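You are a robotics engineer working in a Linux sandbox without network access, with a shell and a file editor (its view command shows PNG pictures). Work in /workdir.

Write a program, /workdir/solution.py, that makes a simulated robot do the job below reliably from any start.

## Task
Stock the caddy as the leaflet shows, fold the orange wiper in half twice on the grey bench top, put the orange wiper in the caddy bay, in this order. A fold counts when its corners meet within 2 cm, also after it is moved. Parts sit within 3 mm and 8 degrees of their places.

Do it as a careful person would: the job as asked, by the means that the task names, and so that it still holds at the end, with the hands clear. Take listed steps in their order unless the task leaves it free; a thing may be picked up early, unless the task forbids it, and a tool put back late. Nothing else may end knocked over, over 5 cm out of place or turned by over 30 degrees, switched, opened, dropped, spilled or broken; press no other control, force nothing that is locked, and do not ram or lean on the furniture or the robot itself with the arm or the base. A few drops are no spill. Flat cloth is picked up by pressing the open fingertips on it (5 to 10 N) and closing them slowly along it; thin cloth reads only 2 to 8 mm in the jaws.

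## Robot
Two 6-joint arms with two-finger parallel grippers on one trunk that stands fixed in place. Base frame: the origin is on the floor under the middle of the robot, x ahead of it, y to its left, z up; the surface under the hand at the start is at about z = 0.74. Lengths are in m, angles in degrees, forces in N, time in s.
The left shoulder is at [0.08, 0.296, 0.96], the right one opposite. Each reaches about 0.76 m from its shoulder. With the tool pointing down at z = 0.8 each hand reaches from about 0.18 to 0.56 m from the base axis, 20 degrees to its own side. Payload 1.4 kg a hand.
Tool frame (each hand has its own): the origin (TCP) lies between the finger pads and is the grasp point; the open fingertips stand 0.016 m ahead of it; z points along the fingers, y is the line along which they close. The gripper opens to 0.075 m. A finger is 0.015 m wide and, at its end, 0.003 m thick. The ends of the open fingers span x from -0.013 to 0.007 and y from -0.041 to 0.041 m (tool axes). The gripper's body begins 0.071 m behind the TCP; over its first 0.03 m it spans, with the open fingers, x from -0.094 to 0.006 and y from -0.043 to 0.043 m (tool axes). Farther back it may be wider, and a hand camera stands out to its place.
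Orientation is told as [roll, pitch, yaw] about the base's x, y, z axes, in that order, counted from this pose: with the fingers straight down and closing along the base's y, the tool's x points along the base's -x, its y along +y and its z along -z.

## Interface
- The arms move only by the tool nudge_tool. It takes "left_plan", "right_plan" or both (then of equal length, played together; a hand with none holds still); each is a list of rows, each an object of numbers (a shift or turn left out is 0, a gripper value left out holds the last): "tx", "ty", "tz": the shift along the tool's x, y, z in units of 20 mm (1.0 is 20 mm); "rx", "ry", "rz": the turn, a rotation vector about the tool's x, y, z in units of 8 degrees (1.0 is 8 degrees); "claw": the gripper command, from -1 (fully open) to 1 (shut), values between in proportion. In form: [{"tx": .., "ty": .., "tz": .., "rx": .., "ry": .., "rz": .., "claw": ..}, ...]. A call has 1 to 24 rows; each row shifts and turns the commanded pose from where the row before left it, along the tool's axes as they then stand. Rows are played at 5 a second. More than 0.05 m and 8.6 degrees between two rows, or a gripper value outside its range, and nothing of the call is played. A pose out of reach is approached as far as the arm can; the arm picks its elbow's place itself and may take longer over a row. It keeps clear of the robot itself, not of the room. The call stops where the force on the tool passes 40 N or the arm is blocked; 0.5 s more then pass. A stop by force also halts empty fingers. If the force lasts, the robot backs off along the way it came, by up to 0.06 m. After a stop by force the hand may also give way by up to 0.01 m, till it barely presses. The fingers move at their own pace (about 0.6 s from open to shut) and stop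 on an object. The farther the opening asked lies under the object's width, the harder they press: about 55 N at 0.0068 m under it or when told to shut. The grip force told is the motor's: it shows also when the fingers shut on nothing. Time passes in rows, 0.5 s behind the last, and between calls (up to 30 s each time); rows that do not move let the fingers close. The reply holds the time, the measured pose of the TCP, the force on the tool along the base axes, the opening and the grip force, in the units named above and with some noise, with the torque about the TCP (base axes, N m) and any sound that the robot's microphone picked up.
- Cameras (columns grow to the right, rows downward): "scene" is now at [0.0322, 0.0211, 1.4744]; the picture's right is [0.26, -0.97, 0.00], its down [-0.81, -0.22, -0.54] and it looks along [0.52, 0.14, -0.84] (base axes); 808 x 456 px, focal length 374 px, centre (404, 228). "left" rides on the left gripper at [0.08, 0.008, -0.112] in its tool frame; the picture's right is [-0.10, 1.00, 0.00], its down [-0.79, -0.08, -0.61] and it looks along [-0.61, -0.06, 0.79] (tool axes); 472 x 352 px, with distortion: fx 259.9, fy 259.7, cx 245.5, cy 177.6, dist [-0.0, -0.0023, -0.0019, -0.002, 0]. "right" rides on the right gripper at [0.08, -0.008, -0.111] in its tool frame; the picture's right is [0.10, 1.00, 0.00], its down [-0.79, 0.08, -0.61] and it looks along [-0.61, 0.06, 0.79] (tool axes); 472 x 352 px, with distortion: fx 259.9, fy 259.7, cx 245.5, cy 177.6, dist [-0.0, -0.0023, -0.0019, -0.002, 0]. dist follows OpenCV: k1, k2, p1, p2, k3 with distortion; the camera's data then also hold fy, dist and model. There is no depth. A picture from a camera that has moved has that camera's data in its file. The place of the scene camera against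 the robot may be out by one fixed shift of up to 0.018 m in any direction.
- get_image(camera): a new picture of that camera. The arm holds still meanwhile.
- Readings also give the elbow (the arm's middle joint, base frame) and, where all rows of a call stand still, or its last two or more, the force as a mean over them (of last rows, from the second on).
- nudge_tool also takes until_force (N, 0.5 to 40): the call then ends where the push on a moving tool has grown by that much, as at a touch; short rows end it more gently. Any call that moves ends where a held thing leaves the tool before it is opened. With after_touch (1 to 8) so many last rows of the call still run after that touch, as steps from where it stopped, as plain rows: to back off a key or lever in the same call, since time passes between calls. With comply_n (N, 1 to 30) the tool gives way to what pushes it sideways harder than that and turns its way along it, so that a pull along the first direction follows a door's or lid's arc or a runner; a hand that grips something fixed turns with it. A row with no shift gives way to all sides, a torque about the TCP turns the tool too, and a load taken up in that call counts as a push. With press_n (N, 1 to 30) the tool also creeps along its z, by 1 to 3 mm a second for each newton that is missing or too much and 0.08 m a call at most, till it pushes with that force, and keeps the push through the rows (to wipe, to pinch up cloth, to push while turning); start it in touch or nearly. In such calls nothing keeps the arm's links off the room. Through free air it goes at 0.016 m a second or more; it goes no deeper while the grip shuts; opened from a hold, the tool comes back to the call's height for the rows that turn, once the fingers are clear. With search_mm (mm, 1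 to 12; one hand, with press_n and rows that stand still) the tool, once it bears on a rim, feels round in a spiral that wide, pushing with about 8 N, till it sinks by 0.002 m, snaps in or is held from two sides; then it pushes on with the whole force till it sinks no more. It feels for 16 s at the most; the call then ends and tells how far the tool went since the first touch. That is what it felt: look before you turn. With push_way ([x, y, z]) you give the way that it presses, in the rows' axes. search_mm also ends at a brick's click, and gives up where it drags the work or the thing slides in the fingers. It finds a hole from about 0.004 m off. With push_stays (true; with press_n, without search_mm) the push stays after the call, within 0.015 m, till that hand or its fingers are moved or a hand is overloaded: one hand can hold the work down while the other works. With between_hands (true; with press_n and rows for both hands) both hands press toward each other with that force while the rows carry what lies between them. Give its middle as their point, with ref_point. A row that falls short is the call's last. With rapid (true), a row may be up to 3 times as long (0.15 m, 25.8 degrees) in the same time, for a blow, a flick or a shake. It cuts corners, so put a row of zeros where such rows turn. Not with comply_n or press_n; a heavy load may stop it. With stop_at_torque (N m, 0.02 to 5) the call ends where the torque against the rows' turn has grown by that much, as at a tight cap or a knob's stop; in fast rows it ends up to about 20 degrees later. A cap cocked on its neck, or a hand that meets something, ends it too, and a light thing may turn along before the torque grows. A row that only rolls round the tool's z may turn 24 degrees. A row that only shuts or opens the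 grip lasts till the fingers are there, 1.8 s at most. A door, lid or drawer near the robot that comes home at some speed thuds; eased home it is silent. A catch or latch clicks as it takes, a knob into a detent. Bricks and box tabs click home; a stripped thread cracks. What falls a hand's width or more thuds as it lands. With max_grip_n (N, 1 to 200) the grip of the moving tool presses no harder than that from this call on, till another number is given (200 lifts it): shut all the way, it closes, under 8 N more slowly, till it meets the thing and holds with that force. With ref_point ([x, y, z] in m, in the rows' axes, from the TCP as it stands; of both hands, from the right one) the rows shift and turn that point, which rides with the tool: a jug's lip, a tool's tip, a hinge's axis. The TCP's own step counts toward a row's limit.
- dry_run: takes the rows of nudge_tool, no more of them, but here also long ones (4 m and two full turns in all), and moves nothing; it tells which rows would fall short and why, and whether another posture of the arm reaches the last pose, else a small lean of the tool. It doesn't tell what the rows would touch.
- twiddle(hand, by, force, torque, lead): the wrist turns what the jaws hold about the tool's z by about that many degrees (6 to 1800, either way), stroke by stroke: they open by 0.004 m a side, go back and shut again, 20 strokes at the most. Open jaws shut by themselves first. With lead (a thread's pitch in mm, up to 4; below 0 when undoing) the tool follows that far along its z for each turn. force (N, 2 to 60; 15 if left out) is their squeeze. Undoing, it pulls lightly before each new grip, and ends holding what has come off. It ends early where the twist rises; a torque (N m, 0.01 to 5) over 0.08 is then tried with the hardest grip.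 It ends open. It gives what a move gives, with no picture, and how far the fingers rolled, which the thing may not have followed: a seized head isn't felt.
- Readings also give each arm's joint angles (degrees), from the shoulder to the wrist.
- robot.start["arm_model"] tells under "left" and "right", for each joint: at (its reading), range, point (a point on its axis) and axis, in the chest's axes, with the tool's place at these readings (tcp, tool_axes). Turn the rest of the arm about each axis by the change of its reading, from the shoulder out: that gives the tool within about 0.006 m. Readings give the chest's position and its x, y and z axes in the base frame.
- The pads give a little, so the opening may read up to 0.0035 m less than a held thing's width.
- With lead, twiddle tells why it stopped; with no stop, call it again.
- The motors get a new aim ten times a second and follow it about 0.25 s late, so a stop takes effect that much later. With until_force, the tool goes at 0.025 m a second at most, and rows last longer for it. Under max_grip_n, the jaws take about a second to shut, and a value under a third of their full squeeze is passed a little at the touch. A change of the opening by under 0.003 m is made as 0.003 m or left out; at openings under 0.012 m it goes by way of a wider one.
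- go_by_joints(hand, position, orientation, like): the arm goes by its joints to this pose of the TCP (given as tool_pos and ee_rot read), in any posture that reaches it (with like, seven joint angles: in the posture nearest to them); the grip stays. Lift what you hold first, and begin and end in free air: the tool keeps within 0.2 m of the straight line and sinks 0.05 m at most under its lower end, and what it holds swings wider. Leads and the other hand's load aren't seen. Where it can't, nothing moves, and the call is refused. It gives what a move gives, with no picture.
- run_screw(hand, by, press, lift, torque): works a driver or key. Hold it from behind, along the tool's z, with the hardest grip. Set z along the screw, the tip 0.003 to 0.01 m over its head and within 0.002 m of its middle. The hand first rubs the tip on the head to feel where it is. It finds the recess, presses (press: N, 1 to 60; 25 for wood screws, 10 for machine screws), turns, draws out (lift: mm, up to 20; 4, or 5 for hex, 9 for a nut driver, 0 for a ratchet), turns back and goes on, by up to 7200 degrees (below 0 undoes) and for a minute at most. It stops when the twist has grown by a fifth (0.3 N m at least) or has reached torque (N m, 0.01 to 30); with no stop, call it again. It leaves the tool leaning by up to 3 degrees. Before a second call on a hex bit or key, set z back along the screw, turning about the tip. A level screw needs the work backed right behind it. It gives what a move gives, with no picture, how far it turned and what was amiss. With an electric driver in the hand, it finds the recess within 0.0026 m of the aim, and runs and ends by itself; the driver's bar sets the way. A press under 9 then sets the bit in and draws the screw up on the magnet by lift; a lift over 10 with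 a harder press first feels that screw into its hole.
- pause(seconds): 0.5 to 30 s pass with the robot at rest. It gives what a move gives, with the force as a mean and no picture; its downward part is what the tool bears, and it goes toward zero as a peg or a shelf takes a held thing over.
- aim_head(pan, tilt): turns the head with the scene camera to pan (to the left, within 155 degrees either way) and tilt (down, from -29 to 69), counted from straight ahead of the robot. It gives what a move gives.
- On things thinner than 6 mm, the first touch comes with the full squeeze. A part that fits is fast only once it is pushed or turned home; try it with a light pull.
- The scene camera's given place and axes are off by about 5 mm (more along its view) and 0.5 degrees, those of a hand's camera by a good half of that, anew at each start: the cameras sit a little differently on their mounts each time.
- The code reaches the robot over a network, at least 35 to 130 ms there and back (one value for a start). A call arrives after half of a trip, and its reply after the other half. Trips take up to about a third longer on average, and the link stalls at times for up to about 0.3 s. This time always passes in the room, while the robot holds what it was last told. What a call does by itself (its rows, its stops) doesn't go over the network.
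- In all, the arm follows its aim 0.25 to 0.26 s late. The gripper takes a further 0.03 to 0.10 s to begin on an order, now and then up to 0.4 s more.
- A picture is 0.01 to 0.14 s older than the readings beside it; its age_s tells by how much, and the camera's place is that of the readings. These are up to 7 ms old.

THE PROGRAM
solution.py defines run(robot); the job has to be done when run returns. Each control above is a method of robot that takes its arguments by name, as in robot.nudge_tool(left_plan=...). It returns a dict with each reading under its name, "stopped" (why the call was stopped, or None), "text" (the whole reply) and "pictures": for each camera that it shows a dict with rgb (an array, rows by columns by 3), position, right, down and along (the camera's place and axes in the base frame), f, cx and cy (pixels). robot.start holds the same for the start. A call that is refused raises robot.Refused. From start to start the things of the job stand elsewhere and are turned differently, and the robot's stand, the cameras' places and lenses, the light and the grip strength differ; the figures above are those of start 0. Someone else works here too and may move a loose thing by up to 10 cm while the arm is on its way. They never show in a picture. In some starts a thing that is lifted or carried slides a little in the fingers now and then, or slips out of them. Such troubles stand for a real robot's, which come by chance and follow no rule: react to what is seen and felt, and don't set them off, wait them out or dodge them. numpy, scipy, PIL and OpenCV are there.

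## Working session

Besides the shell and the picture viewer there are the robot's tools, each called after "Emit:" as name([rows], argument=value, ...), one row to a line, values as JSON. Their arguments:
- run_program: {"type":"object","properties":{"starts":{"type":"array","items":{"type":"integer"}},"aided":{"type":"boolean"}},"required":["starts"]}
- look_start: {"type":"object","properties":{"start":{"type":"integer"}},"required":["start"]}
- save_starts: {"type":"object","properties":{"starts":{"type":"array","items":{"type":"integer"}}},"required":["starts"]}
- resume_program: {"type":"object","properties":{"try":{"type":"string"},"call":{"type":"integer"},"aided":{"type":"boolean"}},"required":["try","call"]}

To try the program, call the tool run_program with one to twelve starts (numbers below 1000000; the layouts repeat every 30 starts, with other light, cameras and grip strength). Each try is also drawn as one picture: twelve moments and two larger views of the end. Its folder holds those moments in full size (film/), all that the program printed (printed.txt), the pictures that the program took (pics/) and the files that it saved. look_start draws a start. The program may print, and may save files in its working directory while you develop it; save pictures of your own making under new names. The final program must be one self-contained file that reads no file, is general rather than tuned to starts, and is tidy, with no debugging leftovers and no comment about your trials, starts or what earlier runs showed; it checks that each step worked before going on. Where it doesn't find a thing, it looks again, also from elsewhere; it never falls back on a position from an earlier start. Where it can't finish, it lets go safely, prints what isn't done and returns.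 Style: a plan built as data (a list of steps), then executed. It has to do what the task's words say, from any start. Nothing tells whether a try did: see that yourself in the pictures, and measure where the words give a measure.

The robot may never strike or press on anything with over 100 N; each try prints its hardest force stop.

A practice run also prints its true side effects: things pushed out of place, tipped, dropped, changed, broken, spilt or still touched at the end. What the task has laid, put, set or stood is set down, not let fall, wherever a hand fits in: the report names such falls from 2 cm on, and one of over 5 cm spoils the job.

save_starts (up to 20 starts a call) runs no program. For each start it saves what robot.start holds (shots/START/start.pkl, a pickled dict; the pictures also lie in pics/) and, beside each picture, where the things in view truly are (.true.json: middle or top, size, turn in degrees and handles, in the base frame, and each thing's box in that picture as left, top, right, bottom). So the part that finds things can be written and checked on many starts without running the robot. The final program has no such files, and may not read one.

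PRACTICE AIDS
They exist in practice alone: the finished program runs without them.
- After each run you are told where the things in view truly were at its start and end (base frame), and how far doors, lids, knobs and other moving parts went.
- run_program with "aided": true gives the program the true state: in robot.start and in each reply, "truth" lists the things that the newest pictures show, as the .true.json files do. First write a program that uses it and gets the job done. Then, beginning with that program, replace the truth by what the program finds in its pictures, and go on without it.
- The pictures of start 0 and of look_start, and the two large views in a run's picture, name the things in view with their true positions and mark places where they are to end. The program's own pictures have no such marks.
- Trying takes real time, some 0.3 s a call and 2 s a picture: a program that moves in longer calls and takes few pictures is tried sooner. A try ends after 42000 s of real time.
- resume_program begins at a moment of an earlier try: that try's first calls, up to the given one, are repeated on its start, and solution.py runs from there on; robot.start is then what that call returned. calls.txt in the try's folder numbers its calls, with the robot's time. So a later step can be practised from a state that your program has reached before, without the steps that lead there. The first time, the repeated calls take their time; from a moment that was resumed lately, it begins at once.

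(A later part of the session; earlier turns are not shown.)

```bash
cd /workdir/dev; python3 go.py 211 | cut -c1-420; python3 cy.py 211 | cut -c1-260
```

```text
211:0 u88 d94! F1+ I1+ F2- u89! F1+ I1- r51 u64 u79 t71 t72
211:10 u92! F1+ I1+ F2+ I2+ Sw+ By+ f37 u77 dX uX u36 uX
211:11 u81 t75 d88! F1+ I1- r57 u79 d81 u84 d88! F1+ I1+ F2- F2- F2+ I2- u58
211:2 u82 d90! F1+ I1+ F2+ I2- u92! F1+ I1+ F2+ I2+ Sw+ By+ f38 u86 d86 d74
211:22 u85 d90! F1+ I1- r69 d91! F1+ I1+ F2+ I2- u84 d93! F1+ I1- r48 uX u85 d93! F1+ I1-
211:26 u73 t62 t57 u60 t51 u75 t63 t61 d80 d67 t44 u81 d85 d74 t55
211:3 u34 u73 t76 d83 u88 t74 d95 d95 t78 d78 u39 u81 t74 dX
211:4 u65 dX u86 d87! F1+ I1- r54 u67 t58 u40 u85 d87 u86
211:5 u91! F1+ I1+ F2+ I2- u46 u85 dX u85 d91! F1+ I1- r54 u87! F1+ I1+ F2+ I2-
211:6 u85 d90! F1+ I1+ F2+ I2+ Sw+ By+ f46 u92! F1+ I1+ F2+ I2+ Sw+ By+ f36 u79 d85 u87
211:8 u40 u87 t78 d96! F1+ I1+ F2+ I2+ Sw+ By+ f40 u95! F1+ I1+ F2+ I2+ Sw-
211:9 u89! F1+ I1+ F2+ I2- u65 t62 t70 t79 d96 d83 u86 t81 d76 d82 t68 t82 u79
unfold 51 t 168 ok 8 ok&.87 8 .87 10 trouble 3
drawback 33 t 41 ok 12 ok&.87 12 .87 15 trouble 4
fold1 20 t 38 ok 20 ok&.87 0 .87 0 trouble 0
iron1 20 t 40 ok 13 ok&.87 0 .87 0 trouble 0
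fold2 15 t 36 ok 12 ok&.87 0 .87 0 trouble 0
reopen 6 t 40 ok 0 ok&.87 0 .87 0 trouble 0
turnover 22 t 34 ok 0 ok&.87 0 .87 0 trouble 0
iron2 12 t 79 ok 6 ok&.87 0 .87 0 trouble 0
stow 6 t 28 ok 5 ok&.87 0 .87 0 trouble 0
bay 5 t 34 ok 5 ok&.87 0 .87 0 trouble 0
fetch 5 t 37 ok 0 ok&.87 0 .87 0 trouble 0
== 0 c106 v28 a94
   fold1 + v34 L (9,0,3) R (2,7,17)
   iron1 + v39 L (11,5,3) R (-9,9,2) P40 l (-13,-6) r (8,-9)
   fold2 - v48 (-12,14,0) (13,-5,18) (-30,191,-3) =202
== 0 c281 v76 a89
   fold1 + v82 L (-8,-15,3) R (9,-7,15)
   iron1 - v87 L (-14,-17,0) R (11,-12,10) P88 l (13,16) r (-15,13)
== 10 c59 v15 a92
   fold1 + v21 L (0,-8,2) R (-2,0,7)
   iron1 + v26 L (1,-3,2) R (-2,-1,7) P27 l (-2,0) r (-2,2)
   fold2 + v35 (-1,-1,4) (14,-29,12) (9,-1,18) =34
   iron2 + v42 (-1,-2,4) (10,-32,0) (4,-5,10) =34 cr0.362 cr0.029 P43 r (1,-26)
   stow + v47 (-1,-1,7) (20,-15,11) (17,12,12) =27
   bay + v50 (-1,-1,6) (21,-18,7) (25,-1,14) =29 P51 l (-21,5)
== 11 c155 v42 a88
   fold1 + v48 L (-3,-21,2) R (36,-23,0)
   iron1 - v53 L (-6,-19,0) R (36,-19,1) P54 l (4,18) r (-35,18)
== 11 c394 v110 a88
   fold1 + v116 L (-9,-7,6) R (20,22,0) P56 l (3,17) r (-35,18)
   iron1 + v121 L (-13,-9,4) R (17,19,1) P122 l (9,7) r (-5,-8)
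   fold2 - v121 L (-13,-9,4) R (17,19,1)
   fold2 - v128 L (-6,-3,6) R (18,20,0) P129 l (3,1) r (-5,-10)
   fold2 + v144 (17,31,-1) (5,-19,-3) (8,-1,17) =51 P136 l (-2,-3) r (-4,-16)
   iron2 - v155 (16,30,-2) (14,-27,-4) (35,-25,3) =58 cr0.128 cr0.203 P156 r (-23,-1)
== 2 c136 v34 a90
   fold1 + v40 L (9,2,6) R (0,12,-5)
   iron1 + v45 L (8,6,5) R (-1,13,-5) P46 l (-10,-4) r (2,-10)
   fold2 + v54 (-1,14,-5) (10,-25,3) (0,2,4) =41
   iron2 - v65 (1,13,-3) (24,-36,1) (26,-13,-1) =54 cr0.233 cr0.195 P66 r (-28,15)
== 2 c365 v91 a92
   fold1 + v97 L (-6,-9,-2) R (-13,-14,5)
   iron1 + v102 L (-2,-5,0) R (-15,-14,4) P103 l (2,5) r (-2,1)
   fold2 + v111 (-14,-14,3) (-13,-18,7) (-9,-12,10) =23
   iron2 + v114 (-15,-15,3) (-15,-19,6) (-10,-19,10) =25 cr0.007 P115 r (-7,1)
   stow + v119 (-10,-13,5) (-9,-17,10) (-19,-1,8) =22
   bay + v122 (-12,-15,3) (-7,-20,8) (-19,-5,8) =23 P123 l (7,-15)
== 22 c117 v31 a90
   fold1 + v37 L (-5,-9,-5) R (22,-9,4)
   iron1 - v42 L (-12,-12,-5) R (18,-12,2) P43 l (14,12) r (-18,12)
== 22 c202 v58 a91
   fold1 + v64 L (-4,-18,22) R (-3,-2,0) P45 l (14,12) r (-18,11)
   iron1 + v69 L (-15,-14,15) R (-2,-4,1) P70 l (4,8) r (0,0)
   fold2 + v78 (-10,3,-1) (-6,-6,-1) (12,7,12) =26
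   iron2 - v85 (-3,-3,1) (7,-20,0) (38,-22,9) =46 cr0.384 cr0.075 P86 r (-46,17)
== 22 c401 v112 a93
   fold1 + v118 L (-7,-31,15) R (11,-14,8)
   iron1 - v123 L (-13,-30,12) R (11,-18,5) P124 l (-0,19) r (-13,17)
== 22 c606 v170 a93
   fold1 + v176 L (26,-3,-5) R (31,8,1) P126 l (-0,19) r (-13,16)
   iron1 - v181 L (17,-8,-6) R (35,-2,2) P182 l (-13,8) r (-34,2)
== 4 c262 v67 a87
   fold1 + v73 L (-1,-22,4) R (24,-24,-18)
   iron1 - v78 L (-4,-20,3) R (21,-21,-14) P79 l (1,19) r (-21,30)
== 5 c91 v23 a91
   fold1 + v29 L (-14,0,-5) R (-3,1,6)
   iron1 + v34 L (-13,-2,-1) R (-3,-2,5) P35 l (-1,-1) r (2,-2)
   fold2 + v43 (-7,6,4) (8,-23,3) (20,1,8) =33
   iron2 - v54 (-4,2,5) (22,-31,2) (37,-16,5) =45 cr0.53 cr0.374 P55 r (-42,18)
== 5 c488 v125 a91
   fold1 + v131 L (-7,-23,3) R (28,-22,3)
   iron1 - v136 L (-7,-21,1) R (26,-20,1) P137 l (7,20) r (-27,17)
== 5 c605 v159 a87
   fold1 + v165 L (7,-23,11) R (-10,-9,-11) P139 l (7,20) r (-26,16)
   iron1 + v170 L (3,-14,16) R (-16,-14,-6) P171 l (-2,14) r (-1,1)
   fold2 + v179 (-17,-13,-5) (-10,-15,-5) (-6,-19,7) =22
   iron2 - v190 (-14,-13,-6) (14,-36,-6) (36,-42,-2) =58 cr0.234 cr0.246 P191 r (-52,28)
== 6 c118 v31 a90
   fold1 + v37 L (-4,-4,0) R (4,7,2)
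   iron1 + v42 L (-3,-2,1) R (3,7,2) P43 l (3,2) r (-6,-1)
   fold2 + v51 (1,11,1) (9,-22,4) (4,0,11) =34
   iron2 + v58 (-4,7,0) (10,-25,3) (6,-9,7) =35 cr0.326 cr0.006 P59 r (-14,16)
   stow + v63 (-2,6,0) (14,-11,6) (8,11,8) =24
   bay + v66 (-3,5,0) (14,-13,5) (9,3,9) =25 P67 l (-15,4)
== 6 c331 v85 a92
   fold1 + v91 L (-13,15,-4) R (-6,4,4)
   iron1 + v96 L (-11,20,-4) R (-7,6,2) P97 l (-1,-1) r (-6,6)
   fold2 + v105 (-6,8,4) (4,-15,12) (10,18,8) =34
   iron2 + v112 (-5,7,2) (7,-21,4) (17,8,5) =31 cr0.297 cr0.045 P113 r (-16,-20)
   stow + v117 (-5,8,3) (7,-5,13) (14,19,7) =26
   bay + v120 (-4,4,3) (11,-14,5) (19,9,5) =24 P121 l (-28,5)
== 8 c278 v72 a96
   fold1 + v78 L (0,-8,8) R (1,2,14)
   iron1 + v83 L (-2,-1,4) R (0,5,11) P84 l (-2,-2) r (-1,2)
   fold2 + v92 (0,6,9) (5,-2,0) (16,1,16) =23
   iron2 + v95 (-1,4,6) (4,-14,0) (8,-13,11) =20 cr0.087 P96 r (-11,-0)
   stow + v100 (0,3,5) (7,-9,0) (0,8,12) =22
   bay + v103 (1,2,6) (7,-12,0) (1,2,13) =20 P104 l (1,-12)
== 8 c537 v140 a95
   fold1 + v146 L (-4,5,5) R (-4,1,0)
   iron1 + v151 L (0,3,3) R (-5,3,-2) P152 l (-1,-1) r (-1,1)
   fold2 + v160 (-5,2,-1) (7,-21,12) (-1,2,12) =29
   iron2 + v167 (-5,2,0) (18,-31,2) (13,-15,6) =40 cr0.109 cr0.049 P168 r (-21,18)
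   stow - v172 (-2,1,0) (27,-16,15) (18,3,14) =37
== 9 c124 v31 a89
   fold1 + v37 L (-7,-3,0) R (-3,3,0)
   iron1 + v42 L (-7,-1,0) R (-4,3,0) P43 l (-2,-2) r (3,-1)
   fold2 + v51 (-4,5,0) (7,-18,9) (-5,93,16) =112
   iron2 - v62 (3,0,2) (43,-47,3) (113,-62,4) =129 cr0.395 cr0.344 P63 r (-49,-13)
```

```bash
cd /workdir/dev; cat src/45_survey.py | sed -n 95,232p; cat src/50_stocking.py
```

```text
    def hidden(points):
        below = np.maximum(DECK_Z + 0.001 - points[..., 2:], 0) / (view.eye[2] - points[..., 2:])
        return covered(points) | ((below[..., 0] > 0) & (room.floor(points + below * (view.eye - points)) == DECK_Z))

    return hidden


def shows(view, room, part):
    """Whether enough of a part's place is in a hand's picture, and not end on, to tell if the part is there."""
    points, sight = part_outline(part, view)[0], part.middle - view.eye
    points = points[points[:, 2] > DECK_Z] if part.seated else points
    return np.linalg.norm(sight) < CLOSE_BY and abs(unit(sight) @ part.axis) < 0.97 and hidden_for(view, room, part)(points).mean() < 0.35


def sight_part(view, room, part, within):
    """A resting part as a hand's picture shows it near its place, and the merit of that sighting."""
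    hidden, upright = hidden_for(view, room, part), part.tilt < 45
    shifts = Chart((-within,) * 2, (within,) * 2, 0.001 if upright else 0.002).points(0).reshape(-1, 3)
    axes = [UP] if upright else level(heading_of(part.axis) + np.arange(-20, 21, 5))
    rough, score = best_match(paints_of(view), part, shifts, axes, hidden, part.kind.length / 3)
    height = BAY_Z if part.seated else room.floor(rough.middle) + (0 if upright else part.kind.radius)
    slack = np.radians(3 if part.seated or not upright else 0.3)

    def prior(each):
        return np.r_[(each.foot[2] - height) / 0.0008, (each.axis[:2] if upright else each.axis[2:]) / slack,
                     (each.middle - part.middle)[:2] / (within / 2.5)]

    seen, share = max((fit_part(view, start, hidden, prior) for start in (part, rough)), key=lambda fit: fit[1] - 0.01 * np.sum(prior(fit[0]) ** 2))
    dbg_part('sight', view, room, seen, score, share)  #dbg
    return replace(seen, sure=True), (share + 0.3 * score) * (score > 0.05)


def sight_either_way(view, room, part, within):
    """The same, for a lying part also with its ends the other way round."""
    seen, merit = sight_part(view, room, part, within)
    turned, rival = sight_part(view, room, seen.turned_round(), 0.006) if part.tilt > 45 else (None, 0)
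    return (turned, rival) if rival > max(merit + 0.12, CERTAIN) else (seen, merit)


def in_sight(pose, points):
    """Which points a hand's camera sees from close by and clear of the fingers."""
    local = carry(np.linalg.inv(pose), points) - CAMERA_PLACE
    slope, aside = (local[:, :2] / np.maximum(local[:, 2:], 1e-3)).T
    return (np.abs(slope + 0.38) < 0.22) & (np.abs(aside) < 0.6) & (np.linalg.norm(local, axis=1) < CLOSE_BY - 0.03)


def look_at(rig, room, targets, eyes):
    """A free, slanting picture from close by of the first target and of as many others as may be, from a new side; or None."""
    others = [part for part in room.parts.values() if 0 < part.distance(targets[0]) < 0.1]

    def merit(pose):
        back = unit(carry(pose, CAMERA_PLACE) - targets[0])
        blocked = any(part.distance(targets[0] + np.outer(np.arange(0.02, 0.11, 0.01), back)).min() < 0.008 for part in others)
        return (in_sight(pose, targets).sum() - gap(rig.arms[PART_HAND].pose, pose)[1] / 40 - 25 * max(back[2] - 0.82, 0) - 3 * blocked
                - sum(max(1 - abs(wrapped(heading_of(back) - heading_of(earlier - targets[0]))) / 45, 0) for earlier in eyes) * 5)

    pose = max(viewpoints(room, PART_HAND, targets[0]), default=None, key=merit)
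    if pose is not None:
        travel(rig, room, {PART_HAND: pose}, height=BENCH_Z + 0.16, rest=1)
        eyes.append(carry(pose, CAMERA_PLACE))
        return rig.look(PART_HAND)


def missing_kinds(room):
    return [kind for kind in KINDS if kind not in room.parts and not (room.held and room.held.kind == kind)]


def inspect_parts(rig, room, eyes=()):
    """Look from close by, and not from eyes, at the parts that are not sure; forget those that do not show.

    From one side a lying part may look like a standing one, so after trouble a loose part has to show from two.
    """
    eyes, failures, glimpsed = list(eyes), [], set()
    while unsure := sorted((part for part in room.parts.values() if not part.sure), key=lambda part: part.foot[0]):
        view = look_at(rig, room, np.array([part.middle for part in unsure]), eyes)
        for part in filter(partial(shows, view, room), unsure) if view else ():
            seen, merit = sight_either_way(view, room, part, 0.004 if part.seated else 0.016)
            if merit > CERTAIN and (part.seated or not room.troubled) or merit > FAIR and part.kind in glimpsed:
                room.parts[part.kind] = seen if not part.seated else replace(part, sure=True)
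            elif merit > FAIR:
                glimpsed.add(part.kind)
        if not room.parts[unsure[0].kind].sure:
            failures.append(unsure[0].kind)
            if failures.count(unsure[0].kind) == 3:
                del room.parts[unsure[0].kind]


def search_bench(rig, room):
    """Go over the bench with the hand's camera as long as parts are missing."""
    unseen = Chart((room.front + 0.04, -0.15), (room.caddy[0, 3] + 0.3, room.wall - 0.06), 0.07).points(BENCH_Z).reshape(-1, 3)
    unseen = unseen[np.argsort(np.linalg.norm(unseen - room.last_hold, axis=1))]
    while missing_kinds(room) and len(unseen):
        view, unseen = look_at(rig, room, unseen, []), unseen[1:]
        if view:
            unseen = unseen[~in_sight(view.tool, unseen)]
            sightings = [sight_part(view, room, part, 0.004) for lying in (False, True) for part in find_parts(view, room, lying).values()]
            room.parts |= {seen.kind: replace(seen, sure=False) for seen, merit in sorted(sightings, key=lambda each: each[1]) if merit > FAIR}
            inspect_parts(rig, room)


def resight_caddy(rig, room):
    """Put the caddy's place right by a look at its deck from close by."""
    middle = np.mean([kind.socket for kind in KINDS], 0)
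    view = look_at(rig, room, carry(room.caddy, [middle] + [kind.socket for kind in KINDS]), [])
    held = [room.held.moved(view.tool)] if view and room.held else []
    sighting = view and sight_deck(view, room.caddy, 20, cover(view, [*held, *room.parts.values()]))
    if sighting:
        heading = heading_of(sighting.caddy[:3, 0])
        place = view.on_plane(view.project(carry(sighting.caddy, middle)), DECK_Z) - carry(turn_about_z(heading), middle)
        room.shift_caddy(caddy_pose(*place[:2], heading))


def follow_caddy(rig, room, view):
    """Take over the caddy's place where a scene picture shows that it has been moved."""
    seen = find_caddy(view)
    if seen is not None and (np.array(gap(room.caddy, seen)) > (0.005, 1.2)).any():
        dbg('CADDY MOVED', gap(room.caddy, seen))  #dbg
        room.shift_caddy(seen)
        resight_caddy(rig, room)


def survey_room(rig, room):
    """Look over the whole bench anew and find every part; those that sit in the caddy go with it."""
    park(rig, room)
    view = rig.look("scene")
    follow_caddy(rig, room, view)
    room.leaflet = find_leaflet(view, room.caddy)
    for part in room.parts.values():
        shifts = Chart((-4, -4), (4, 4), 1).points(0).reshape(-1, 3) * (0.0005 if part.seated else 0.002)
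        part.sure = best_match(paints_of(view), part, shifts, [part.axis], hidden_for(view, room, part))[1] > GOOD_MATCH
    seats = [kind.seat(room.caddy) for kind in missing_kinds(room)]
    room.parts |= {seat.kind: seat for seat in seats if np.linalg.norm((seat.foot - room.last_hold)[:2]) < 0.03}
    inspect_parts(rig, room)
    for lying in (False, True):
        room.parts |= find_parts(view, room, lying)
        inspect_parts(rig, room)
    search_bench(rig, room)
    room.just_surveyed = True
# ---------------------------------------------------------------- stocking the caddy

PART_GRIP, NO_PART = 35.0, 0.007
# Where a part's axis crosses the pads, in the tool's frame: well inside, near the rear corner, near the front corner.
PAD_POINTS = np.array([(-0.003, 0, 0.004), (0.001, 0, 0.011), (-0.006, 0, 0.012)])
TOOL_Y = np.array([0.0, 1.0, 0.0])
TAKING_GAP, LEAVING_GAP, OVER, CLEAR, DETOUR = 0.012, 0.008, 0.032, 0.105, 25.0
# Where a part is aimed, beside its socket as seen, in one try after another.
FEELING_ROUND = np.array([0, 0, 2, 2, 2, 3.5, 3.5, 3.5])[:, None] / 1000 * level(np.array([0, 0, 0, 120, 240, 60, 180, 300]))


@dataclass
class Way:
    """How the hand comes to a part's place: how the part lies in the tool's frame and where the tool's y points.

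    The hand comes straight down from a height, and to that height from above and behind.
    It stops short where the fingers would meet the floor.
    """

    held: Part
    across: np.ndarray = None
    height: float = OVER
    short: float = 0.0
    cost: float = np.inf

    def pose(self, place, rise=0.0):
        return shifted(place.frame(self.across) @ np.linalg.inv(self.held.frame(TOOL_Y)), (self.short + rise) * UP)

    def clear_of(self, place):
        pose = self.pose(place)
        return shifted(pose, backing(pose[:3, :3]))


def backing(axes):
    """The shift from a part's place to above all parts, so far back that the hand's camera shows the place."""
    lean = np.degrees(np.arccos(np.clip(-axes[..., 2:, 2], -1, 1)))
    return CLEAR * UP - unit(axes[..., 2] * [1, 1, 0]) * 0.003 * np.clip(lean - 20, 0, 45)


def width_held(held):
    """The part's width where its axis passes nearest to the pads' middle."""
    height = (PAD_POINTS[0] - held.foot) @ held.axis
    return 2 * held.kind.radius_at(min(height - 0.006, held.kind.length - 0.001))


def grips_for(kind, plain=False):
    """The ways in which a part may lie in the tool's frame, and what each costs; the camera had best not look along its axis."""
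    height = np.clip(kind.shoulder - 0.007, 0.037, 0.058)
    spots = [(height, PAD_POINTS[0], 0), (height, PAD_POINTS[1], 5), (height, PAD_POINTS[2], 5)]
    if kind.radii[-2] > 0.007 and kind.length > kind.shoulder:
        spots.append((kind.length - 0.002, PAD_POINTS[2], 15))
    grips = [(Part(kind, point - height * axis, axis), cost + (angle / 40) ** 2 + 10 * max(axis @ unit(CAMERA_PLACE - point), 0) ** 40)
             for height, point, cost in spots[:1 if plain else None] for angle in range(-140, 141, 5)
             for axis in [-np.array([np.sin(np.radians(angle)), 0, np.cos(np.radians(angle))])]]
    return [held for held, _ in grips], np.array([cost for _, cost in grips])


def strain(arm, points, axes):
    """A cost that grows toward the ends of an arm's reach and has no bound beyond them."""
    spare, angle = arm.leeway(points, axes)
    costs = sum(weight * np.maximum(1 - left / wanted, 0) ** 2 for weight, left, wanted in ((8, spare, 0.04), (20, spare, 0.015), (20, angle, 10)))
    return np.where((spare > 0.003) & (angle > 1), costs, np.inf)


def ways_to(room, place, grips, play):
    """For each grip the cheapest way to a place, with the jaws open by a play."""
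    kind, arm = place.kind, room.arms[PART_HAND]
    across = level(np.arange(0, 360, 6)) @ place.frame()[:3, :3].T
    poses = place.frame(across) @ np.linalg.inv([held.frame(TOOL_Y) for held in grips])[:, None]
    points, axes = poses[..., :3, 3], poses[..., :3, :3]
    sunk = room.floor(place.middle) - (points + tip_in(axes))[..., 2] + (kind.radius + 0.003) * np.abs(axes[..., 2, 1])
    grip, spin = np.nonzero((axes[..., 2, 2] < -0.15) & (sunk < (0.012 if room.held else 0.0005)) & (strain(arm, points, axes) < np.inf))
    sunk = np.maximum(sunk[grip, spin], 0)
    points, axes, widths = points[grip, spin] + sunk[:, None] * UP, axes[grip, spin], np.array([width_held(held) for held in grips])[grip]
    near = replace(room, parts={each: part for each, part in room.parts.items() if each != kind and np.linalg.norm(part.foot - place.foot) < 0.25})
    load = place.foot + np.linspace(kind.radius, kind.length - 0.006, 4)[:, None] * place.axis

    def cost_at(shifts, loaded=True):
        gaps = np.zeros(len(points))
        for width in np.unique(widths.round(4)):
            some = widths.round(4) == width
            middles, radii = arm_balls(PART_HAND, (points + shifts)[some], axes[some], width + play)
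            gaps[some] = near.clearance((middles, radii + 0.004 * (radii > 0.0075)))
        if loaded:
            gaps = np.minimum(gaps, near.distance(load + (shifts + 0 * points)[:, None]).min(1) - kind.radius)
        return 30 * np.maximum(1 - gaps / 0.007, 0) ** 2 + 30000 * np.maximum(0.001 - gaps, 0) + strain(arm, points + shifts, axes)

    back, ways = backing(axes), [Way(held) for held in grips]
    rising = [np.maximum(cost_at((2 * OVER * UP + back) / 3), cost_at((OVER * UP + 2 * back) / 3)), 2 + np.maximum(cost_at(0.06 * UP), cost_at(0.09 * UP))]
    costs = ((solve_arm(PART_HAND, points, axes)[0][:, 5] / 70) ** 4 + 2000 * sunk + np.maximum(cost_at(0, False), cost_at(OVER * UP))
             + 0.5 * np.maximum(cost_at(back), np.min(rising, 0)))
    for k, (cost, steep) in enumerate(zip(costs, np.argmin(rising, 0))):
        if cost < min(ways[grip[k]].cost, 170 if room.held else 90):
            ways[grip[k]] = Way(grips[grip[k]], across[spin[k]], (OVER, 0.09)[steep], sunk[k], cost)
    return ways


def costs_to(room, place, grips):
    return np.array([way.cost for way in ways_to(room, place, grips, LEAVING_GAP if place.seated else TAKING_GAP)])


def spare_places(room, kind, lying):
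    """Free places for a part at several distances from the arm, standing and, if asked, lying."""
    points = Chart((room.front + 0.05, room.caddy[1, 3] - 0.05), (0.6, room.wall - 0.08), 0.01).points(0.0).reshape(-1, 3)
    points[:, 2] = room.floor(points)
    free = room.distance(points + 0.015 * UP, but=kind)
    reach, places = np.linalg.norm((points - arm_root(PART_HAND))[:, :2], axis=1), []
    for wanted in (0.3, 0.38, 0.46, 0.54):
        best = (np.minimum(free, 0.09) - np.abs(reach - wanted)).argmax()
        if free[best] > 0.035:
            places.append(Part(kind, points[best]))
        if lying and free[best] > 0.055 and wanted < 0.5:
            outward = heading_of(points[best] - arm_root(PART_HAND))
            places += [Part(kind, points[best] + kind.radius * UP - axis * kind.length / 2, axis) for axis in level(outward + np.arange(0, 360, 90))]
    return places


def plan_leg(room, kind):
    """The way to take a part, unless it is held, and where to put it: into its socket, or down for a better grip."""
    seat, part = kind.seat(room.caddy), room.parts.get(kind)
    for plain in (True, False):
        grips, own = ([room.held], 0) if room.held else grips_for(kind, plain)
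        takes = [Way(room.held, cost=0.0)] if room.held else ways_to(room, part, grips, TAKING_GAP)
        costs = own + np.array([way.cost for way in takes])
        totals = costs + costs_to(room, seat, grips)
        dbg('direct', kind.name, plain, round(costs.min(), 1), round(totals.min(), 1))  #dbg
        if totals.min() < (np.inf if room.held else 45 if plain else 70):
            return takes[totals.argmin()], seat, totals.min()
    if np.isinf(costs.min()):
        return None, None, np.inf
    lying = room.held.axis[2] > -0.5 if room.held else part.tilt > 45
    places, (every, dear) = [seat] + spare_places(room, kind, lying), grips_for(kind)
    table = np.array([costs_to(room, place, every) for place in places])
    legs, to_go = DETOUR + (table[:, None] + table + dear).min(-1), np.r_[0, [np.inf] * (len(places) - 1)]
    for _ in range(2):
        to_go = np.minimum(to_go, (legs + to_go).min(1))
    totals = costs + (np.array([costs_to(room, place, grips) for place in places]) if room.held else table) + to_go[:, None]
    place, grip = np.unravel_index(totals.argmin(), totals.shape)
    dbg('detour', kind.name, places[place].foot, places[place].axis, round(totals.min(), 1))  #dbg
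    return takes[grip], places[place], totals.min()


def sight_held(view, room):
    """How the held part lies in the tool's frame, by the hand's picture; it may have slid downward in the jaws."""
    held, part = room.held, room.held.moved(view.tool)
    hidden, maps = hidden_for(view, room, part), paints_of(view)
    across, pivot = view.tool[:3, 1], (PAD_POINTS[0] - held.foot) @ held.axis
    fits = []
    for slide in (0, 0.006, 0.012, 0.018):
        start = part.moved(pose_of(-slide * UP))

        def prior(each):
            shift = each.foot - start.foot + pivot * (each.axis - start.axis)
            return np.r_[shift / [0.0012, 0.0012, 0.003 if slide else 0.001], shift @ across / 0.001, (each.axis - start.axis) / 0.015]

        fitted, share = fit_part(view, start, hidden, prior)
        merit = share + match_part(maps, part.kind, fitted.foot[None], fitted.axis, hidden)[0] / 2 - 0.07 * bool(slide)
        if merit > CERTAIN or not slide:
            fits.append((merit, share, fitted))
    _, share, fitted = max(fits, key=lambda fit: fit[0])
    dbg_part('held', view, None, fitted, *[fit[0] for fit in fits], share, 1e3 * fitted.apart(part))  #dbg
    return fitted.moved(np.linalg.inv(view.tool)) if share > 0.5 else held


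def sight_seat(view, room, search=0):
    """The held part's socket, put right across the line of sight by the rings that the hand's picture shows."""
    kind, hidden = room.held.kind, cover(view, [room.held.moved(view.tool), *room.parts.values()])
    sighting = sight_deck(view, room.caddy, 0, hidden) or search and sight_deck(view, room.caddy, search, hidden)
    mouth, off = carry(room.caddy, kind.socket), np.zeros(3)
    if sighting and sighting.marks >= 60:
        off, sight = carry(sighting.caddy, kind.socket) - mouth, unit(mouth - view.eye)
        off -= (off @ sight) * sight
    dbg('deck', view.n, sighting and sighting.marks, np.round(1e3 * off, 1))  #dbg
    astray = np.linalg.norm(off) > 0.005 if sighting else (~hidden(carry(room.caddy, ring_samples(32)[0]))).mean() > 0.6
    if search and astray and not room.just_surveyed:
        raise Trouble("the caddy is not where it was")
    return kind.seat(shifted(room.caddy, off))


def go(rig, *poses, **options):
    """Take the parts' hand through poses."""
    stopped = rig.move({PART_HAND: poses}, **options)
    if stopped:
        raise Trouble(f"a move was cut short ({stopped})")


def set_jaws(rig, opening, **options):
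    rig.shift({PART_HAND: np.zeros(3)}, jaws={PART_HAND: opening}, rest=2, **options)


def resight(rig, room, part, within):
    """A part as the hand's camera shows it now, if it shows its place."""
    view = rig.look(PART_HAND)
    seen, merit = sight_either_way(view, room, part, within) if shows(view, room, part) else (part, LIKELY)
    if merit < LIKELY:
        del room.parts[part.kind]
        raise Trouble(f"the {part.kind.name} is not where it should be")
    if seen.axis @ part.axis < 0:
        room.parts[part.kind] = seen
        raise Trouble(f"the {part.kind.name} lies the other way round")
    return seen


def pick_up(rig, room, part, way):
    """Come down on a part, sighted on the way, take it and lift it clear."""
    arm, kind, width = rig.arms[PART_HAND], part.kind, width_held(way.held)
    travel(rig, room, {PART_HAND: way.clear_of(part)}, BENCH_Z + 0.14, jaws={PART_HAND: width + TAKING_GAP}, rest=1)
    part = resight(rig, room, part, 0.008)
    go(rig, way.pose(part, way.height), way.pose(part, OVER), step=0.025, rest=1)
    part = resight(rig, room, part, 0.005)
    go(rig, way.pose(part, OVER - 0.008), way.pose(part), step=0.012)
    rig.settle({PART_HAND: way.pose(part)}, within=0.003, tries=1)
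    held, room.last_hold = part.moved(np.linalg.inv(arm.pose)), part.foot
    set_jaws(rig, SHUT, max_grip_n=PART_GRIP)
    dbg('grip', kind.name, round(width, 4), arm.opening, np.round(1e3 * (held.foot - way.held.foot), 1))  #dbg
    del room.parts[kind]
    if not -0.0045 < arm.opening - width < 0.002:
        set_jaws(rig, width + TAKING_GAP)
        raise Trouble(f"the fingers missed the {kind.name}")
    room.held = Part(kind, held.foot * [1, 0, 1], unit(held.axis * [1, 0, 1]))
    go(rig, way.pose(part, OVER), way.pose(part, way.height), way.clear_of(part), step=0.03)


def way_with_held(room, place):
    way = ways_to(room, place, [room.held], LEAVING_GAP if place.seated else TAKING_GAP)[0]
    if way.across is None:
        raise Trouble(f"the {place.kind.name} cannot be put down as it is held")
    return way


def sink(rig, room, way, seat, slack):
    """Lower the held part from over its socket into it, to within a slack; where it meets the deck, lift it again and tell so."""
    def rise():
        return room.held.moved(rig.arms[PART_HAND].pose).foot[2] - seat.foot[2]

    go(rig, way.pose(seat, OVER - 0.002), way.pose(seat, OVER - 0.005), step=0.004)
    go(rig, way.pose(seat, OVER - 0.007), way.pose(seat, OVER - 0.009), step=0.004, touching=rise() < 0.023)
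    dbg_sink('over', rig, room, seat)  #dbg
    go(rig, way.pose(seat, 0.009), step=0.004, touching=True)
    dbg_sink('in', rig, room, seat)  #dbg
    if rise() < 0.015:
        go(rig, way.pose(seat, -0.004), step=0.006, touching=True)
        dbg_sink('down', rig, room, seat)  #dbg
    if rise() < -0.002:
        go(rig, way.pose(seat, -0.009), step=0.006, touching=True)
    if rise() < slack:
        return True
    go(rig, way.pose(seat, OVER + 0.012), way.pose(seat, OVER), step=0.012, rest=1)
    return False


def put_down(rig, room, place):
    """Lower the held part to a place, sighting it and its socket on the way; let go and see that it is there.

    A part that has slid, or was hard to get in, is looked at from a second side too.
    """
    kind, taken = place.kind, room.held
    travel(rig, room, {PART_HAND: way_with_held(room, place).clear_of(place)}, BENCH_Z + 0.14, rest=1)
    if rig.arms[PART_HAND].opening < NO_PART:
        raise Trouble(f"the {kind.name} has slipped out of the fingers")
    view = rig.look(PART_HAND)
    room.held, room.last_hold = sight_held(view, room), place.foot
    place = sight_seat(view, room, search=30) if place.seated else place
    way = way_with_held(room, place)
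    if gap(rig.arms[PART_HAND].pose, way.clear_of(place))[1] > 40:
        travel(rig, room, {PART_HAND: way.clear_of(place)}, BENCH_Z + 0.14)
    go(rig, way.pose(place, way.height), way.pose(place, OVER), step=0.02, rest=1)
    for count, aside in enumerate(FEELING_ROUND):
        view = rig.look(PART_HAND)
        way.held = room.held = sight_held(view, room)
        if not place.seated:
            go(rig, way.pose(place, 0.008), step=0.008)
            go(rig, way.pose(place, -0.002), step=0.004, touching=True)
            break
        place = sight_seat(view, room)
        if sink(rig, room, way, replace(place, foot=place.foot + aside), min(0.007 + 0.001 * count, 0.009)):
            break
    else:
        go(rig, way.pose(place, way.height), way.clear_of(place), step=0.03)
        set_aside(rig, room)
        raise Trouble(f"the {kind.name} does not go into its socket")
    set_jaws(rig, width_held(room.held) + (LEAVING_GAP if place.seated else TAKING_GAP), touching=True)
    room.held, room.parts[kind], room.just_surveyed = None, replace(place, sure=True), False
    rig.move({PART_HAND: [way.pose(place, rise) for rise in (0.005, 0.012, 0.02, OVER)]}, touching=True)
    go(rig, way.pose(place, way.height), way.clear_of(place), step=0.03, rest=1)
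    seen = resight(rig, room, room.parts[kind], 0.003 if place.seated else 0.012)
    if not place.seated:
        room.parts[kind] = seen
    elif count > 1 or way.held.apart(taken) > 0.006:
        room.parts[kind].sure = False
        inspect_parts(rig, room, [carry(rig.arms[PART_HAND].pose, CAMERA_PLACE)])


def set_aside(rig, room):
    """Put the held part down in the free place that the hand gets to best."""
    places = spare_places(room, room.held.kind, lying=True)
    put_down(rig, room, min(places, key=lambda place: costs_to(room, place, [room.held])[0]))


def stock(kind, rig, room):
    """Bring a part into its socket, by way of other places where one grip does not do."""
    if room.held and room.held.kind != kind:
        set_aside(rig, room)
    for _ in range(4):
        if is_seated(kind, rig, room):
            return
        if kind not in room.parts and not room.held:
            raise Trouble(f"the {kind.name} is not found")
        way, place, cost = plan_leg(room, kind)
        if np.isinf(cost):
            raise Trouble(f"the hand finds no way with the {kind.name}")
        if not room.held:
            pick_up(rig, room, room.parts[kind], way)
        put_down(rig, room, place)


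def is_seated(kind, rig, room):
    return kind in room.parts and room.parts[kind].seated


def is_stocked(rig, room):
    return all(is_seated(kind, rig, room) for kind in KINDS)


def regain_parts(rig, room):
    """After trouble: feel whether a part is still held, rise straight up and find everything anew."""
    arm, room.troubled = rig.arms[PART_HAND], True
    if room.held:
        set_jaws(rig, SHUT, max_grip_n=PART_GRIP)
        if arm.opening < NO_PART:
            room.held, room.last_hold = None, at_height(arm.point, BENCH_Z)
    if arm.point[2] < BENCH_Z + 0.12:
        rig.move({PART_HAND: [shifted(arm.pose, 0.04 * UP), shifted(arm.pose, backing(arm.pose[:3, :3]))]}, step=0.02)
    survey_room(rig, room)


def free_hands(rig, room):
    """Put down what is still held, take the hands out of the way and lift the limit on the grip."""
    if room.held:
        set_aside(rig, room)
    park(rig, room)
    set_jaws(rig, FULL_OPENING, max_grip_n=200)
```

```bash
cd /workdir/dev; python3 - <<'E'
from ed import *
sub(F,'corners_meet(rig, room, outline, 0.02) and lies_halved','corners_meet(rig, room, outline, 0.017) and lies_halved')
E
python3 build.py; cat > t_q.py <<'E'
import glob,pickle,numpy as np
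from lib import *
import lib; lib.dbg=lambda *a:None
acc=[]
for k,(R,n,rs,far,o,im,c,caddy) in enumerate(pickle.load(open('fa.pkl','rb'))):
    if k==32: o=Outline(load_view(glob.glob('../runs/211_start5/v125_*')[0]))
    room=dev_room(caddy); room.trailed=0 if far else 180
    if not lies_flat(None,room,o): acc.append((k,near_hem(o) is not None))
print('rejected',acc)
print([Outline(load_view(glob.glob(f'../runs/{R.replace("_","_start")}/v{n:03d}_*')[0])).has_flap*k for k,(R,t,n,*_) in enumerate(pickle.load(open('fl.pkl','rb')))])
E
python3 t_q.py | sed 's/np.int64(0), //g; s/np.int64//g'; python3 build.py final; python3 - <<'E'
import ast,re,builtins
s=open('/workdir/solution.py').read(); t=ast.parse(s)
names=[n.id for n in ast.walk(t) if isinstance(n,ast.Name) and isinstance(n.ctx,ast.Load)]+[n.attr for n in ast.walk(t) if isinstance(n,ast.Attribute)]
defs=set()
for n in ast.walk(t):
    if isinstance(n,(ast.FunctionDef,ast.ClassDef)): defs.add(n.name)
    elif isinstance(n,ast.alias): defs.add((n.asname or n.name).split('.')[0])
    elif isinstance(n,ast.Name) and isinstance(n.ctx,ast.Store): defs.add(n.id)
    elif isinstance(n,ast.arg): defs.add(n.arg)
    elif isinstance(n,ast.ExceptHandler): defs.add(n.name)
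print('unused',sorted(d for d in defs-set(names) if d)); print('undefined',{n.id for n in ast.walk(t) if isinstance(n,ast.Name)}-defs-set(dir(builtins))); print(len(s.splitlines()))
E
./B.sh plan.py '((7,25,3,12),1000)' 25 none.py
```

```text
rejected [(5, True), (7, True), (10, True), (15, True), (20, True), (26, True), (28, False), (30, True), (31, True), (43, True), (44, True), (46, True), (47, True)]
[(1), (10), (12), (13), (18), (21), (22), (23), (24), (29), (34), (47), (48), (51), (52), (53), (54), (55)]
unused ['_', '__getitem__', '__init__']
undefined set()
3018
```

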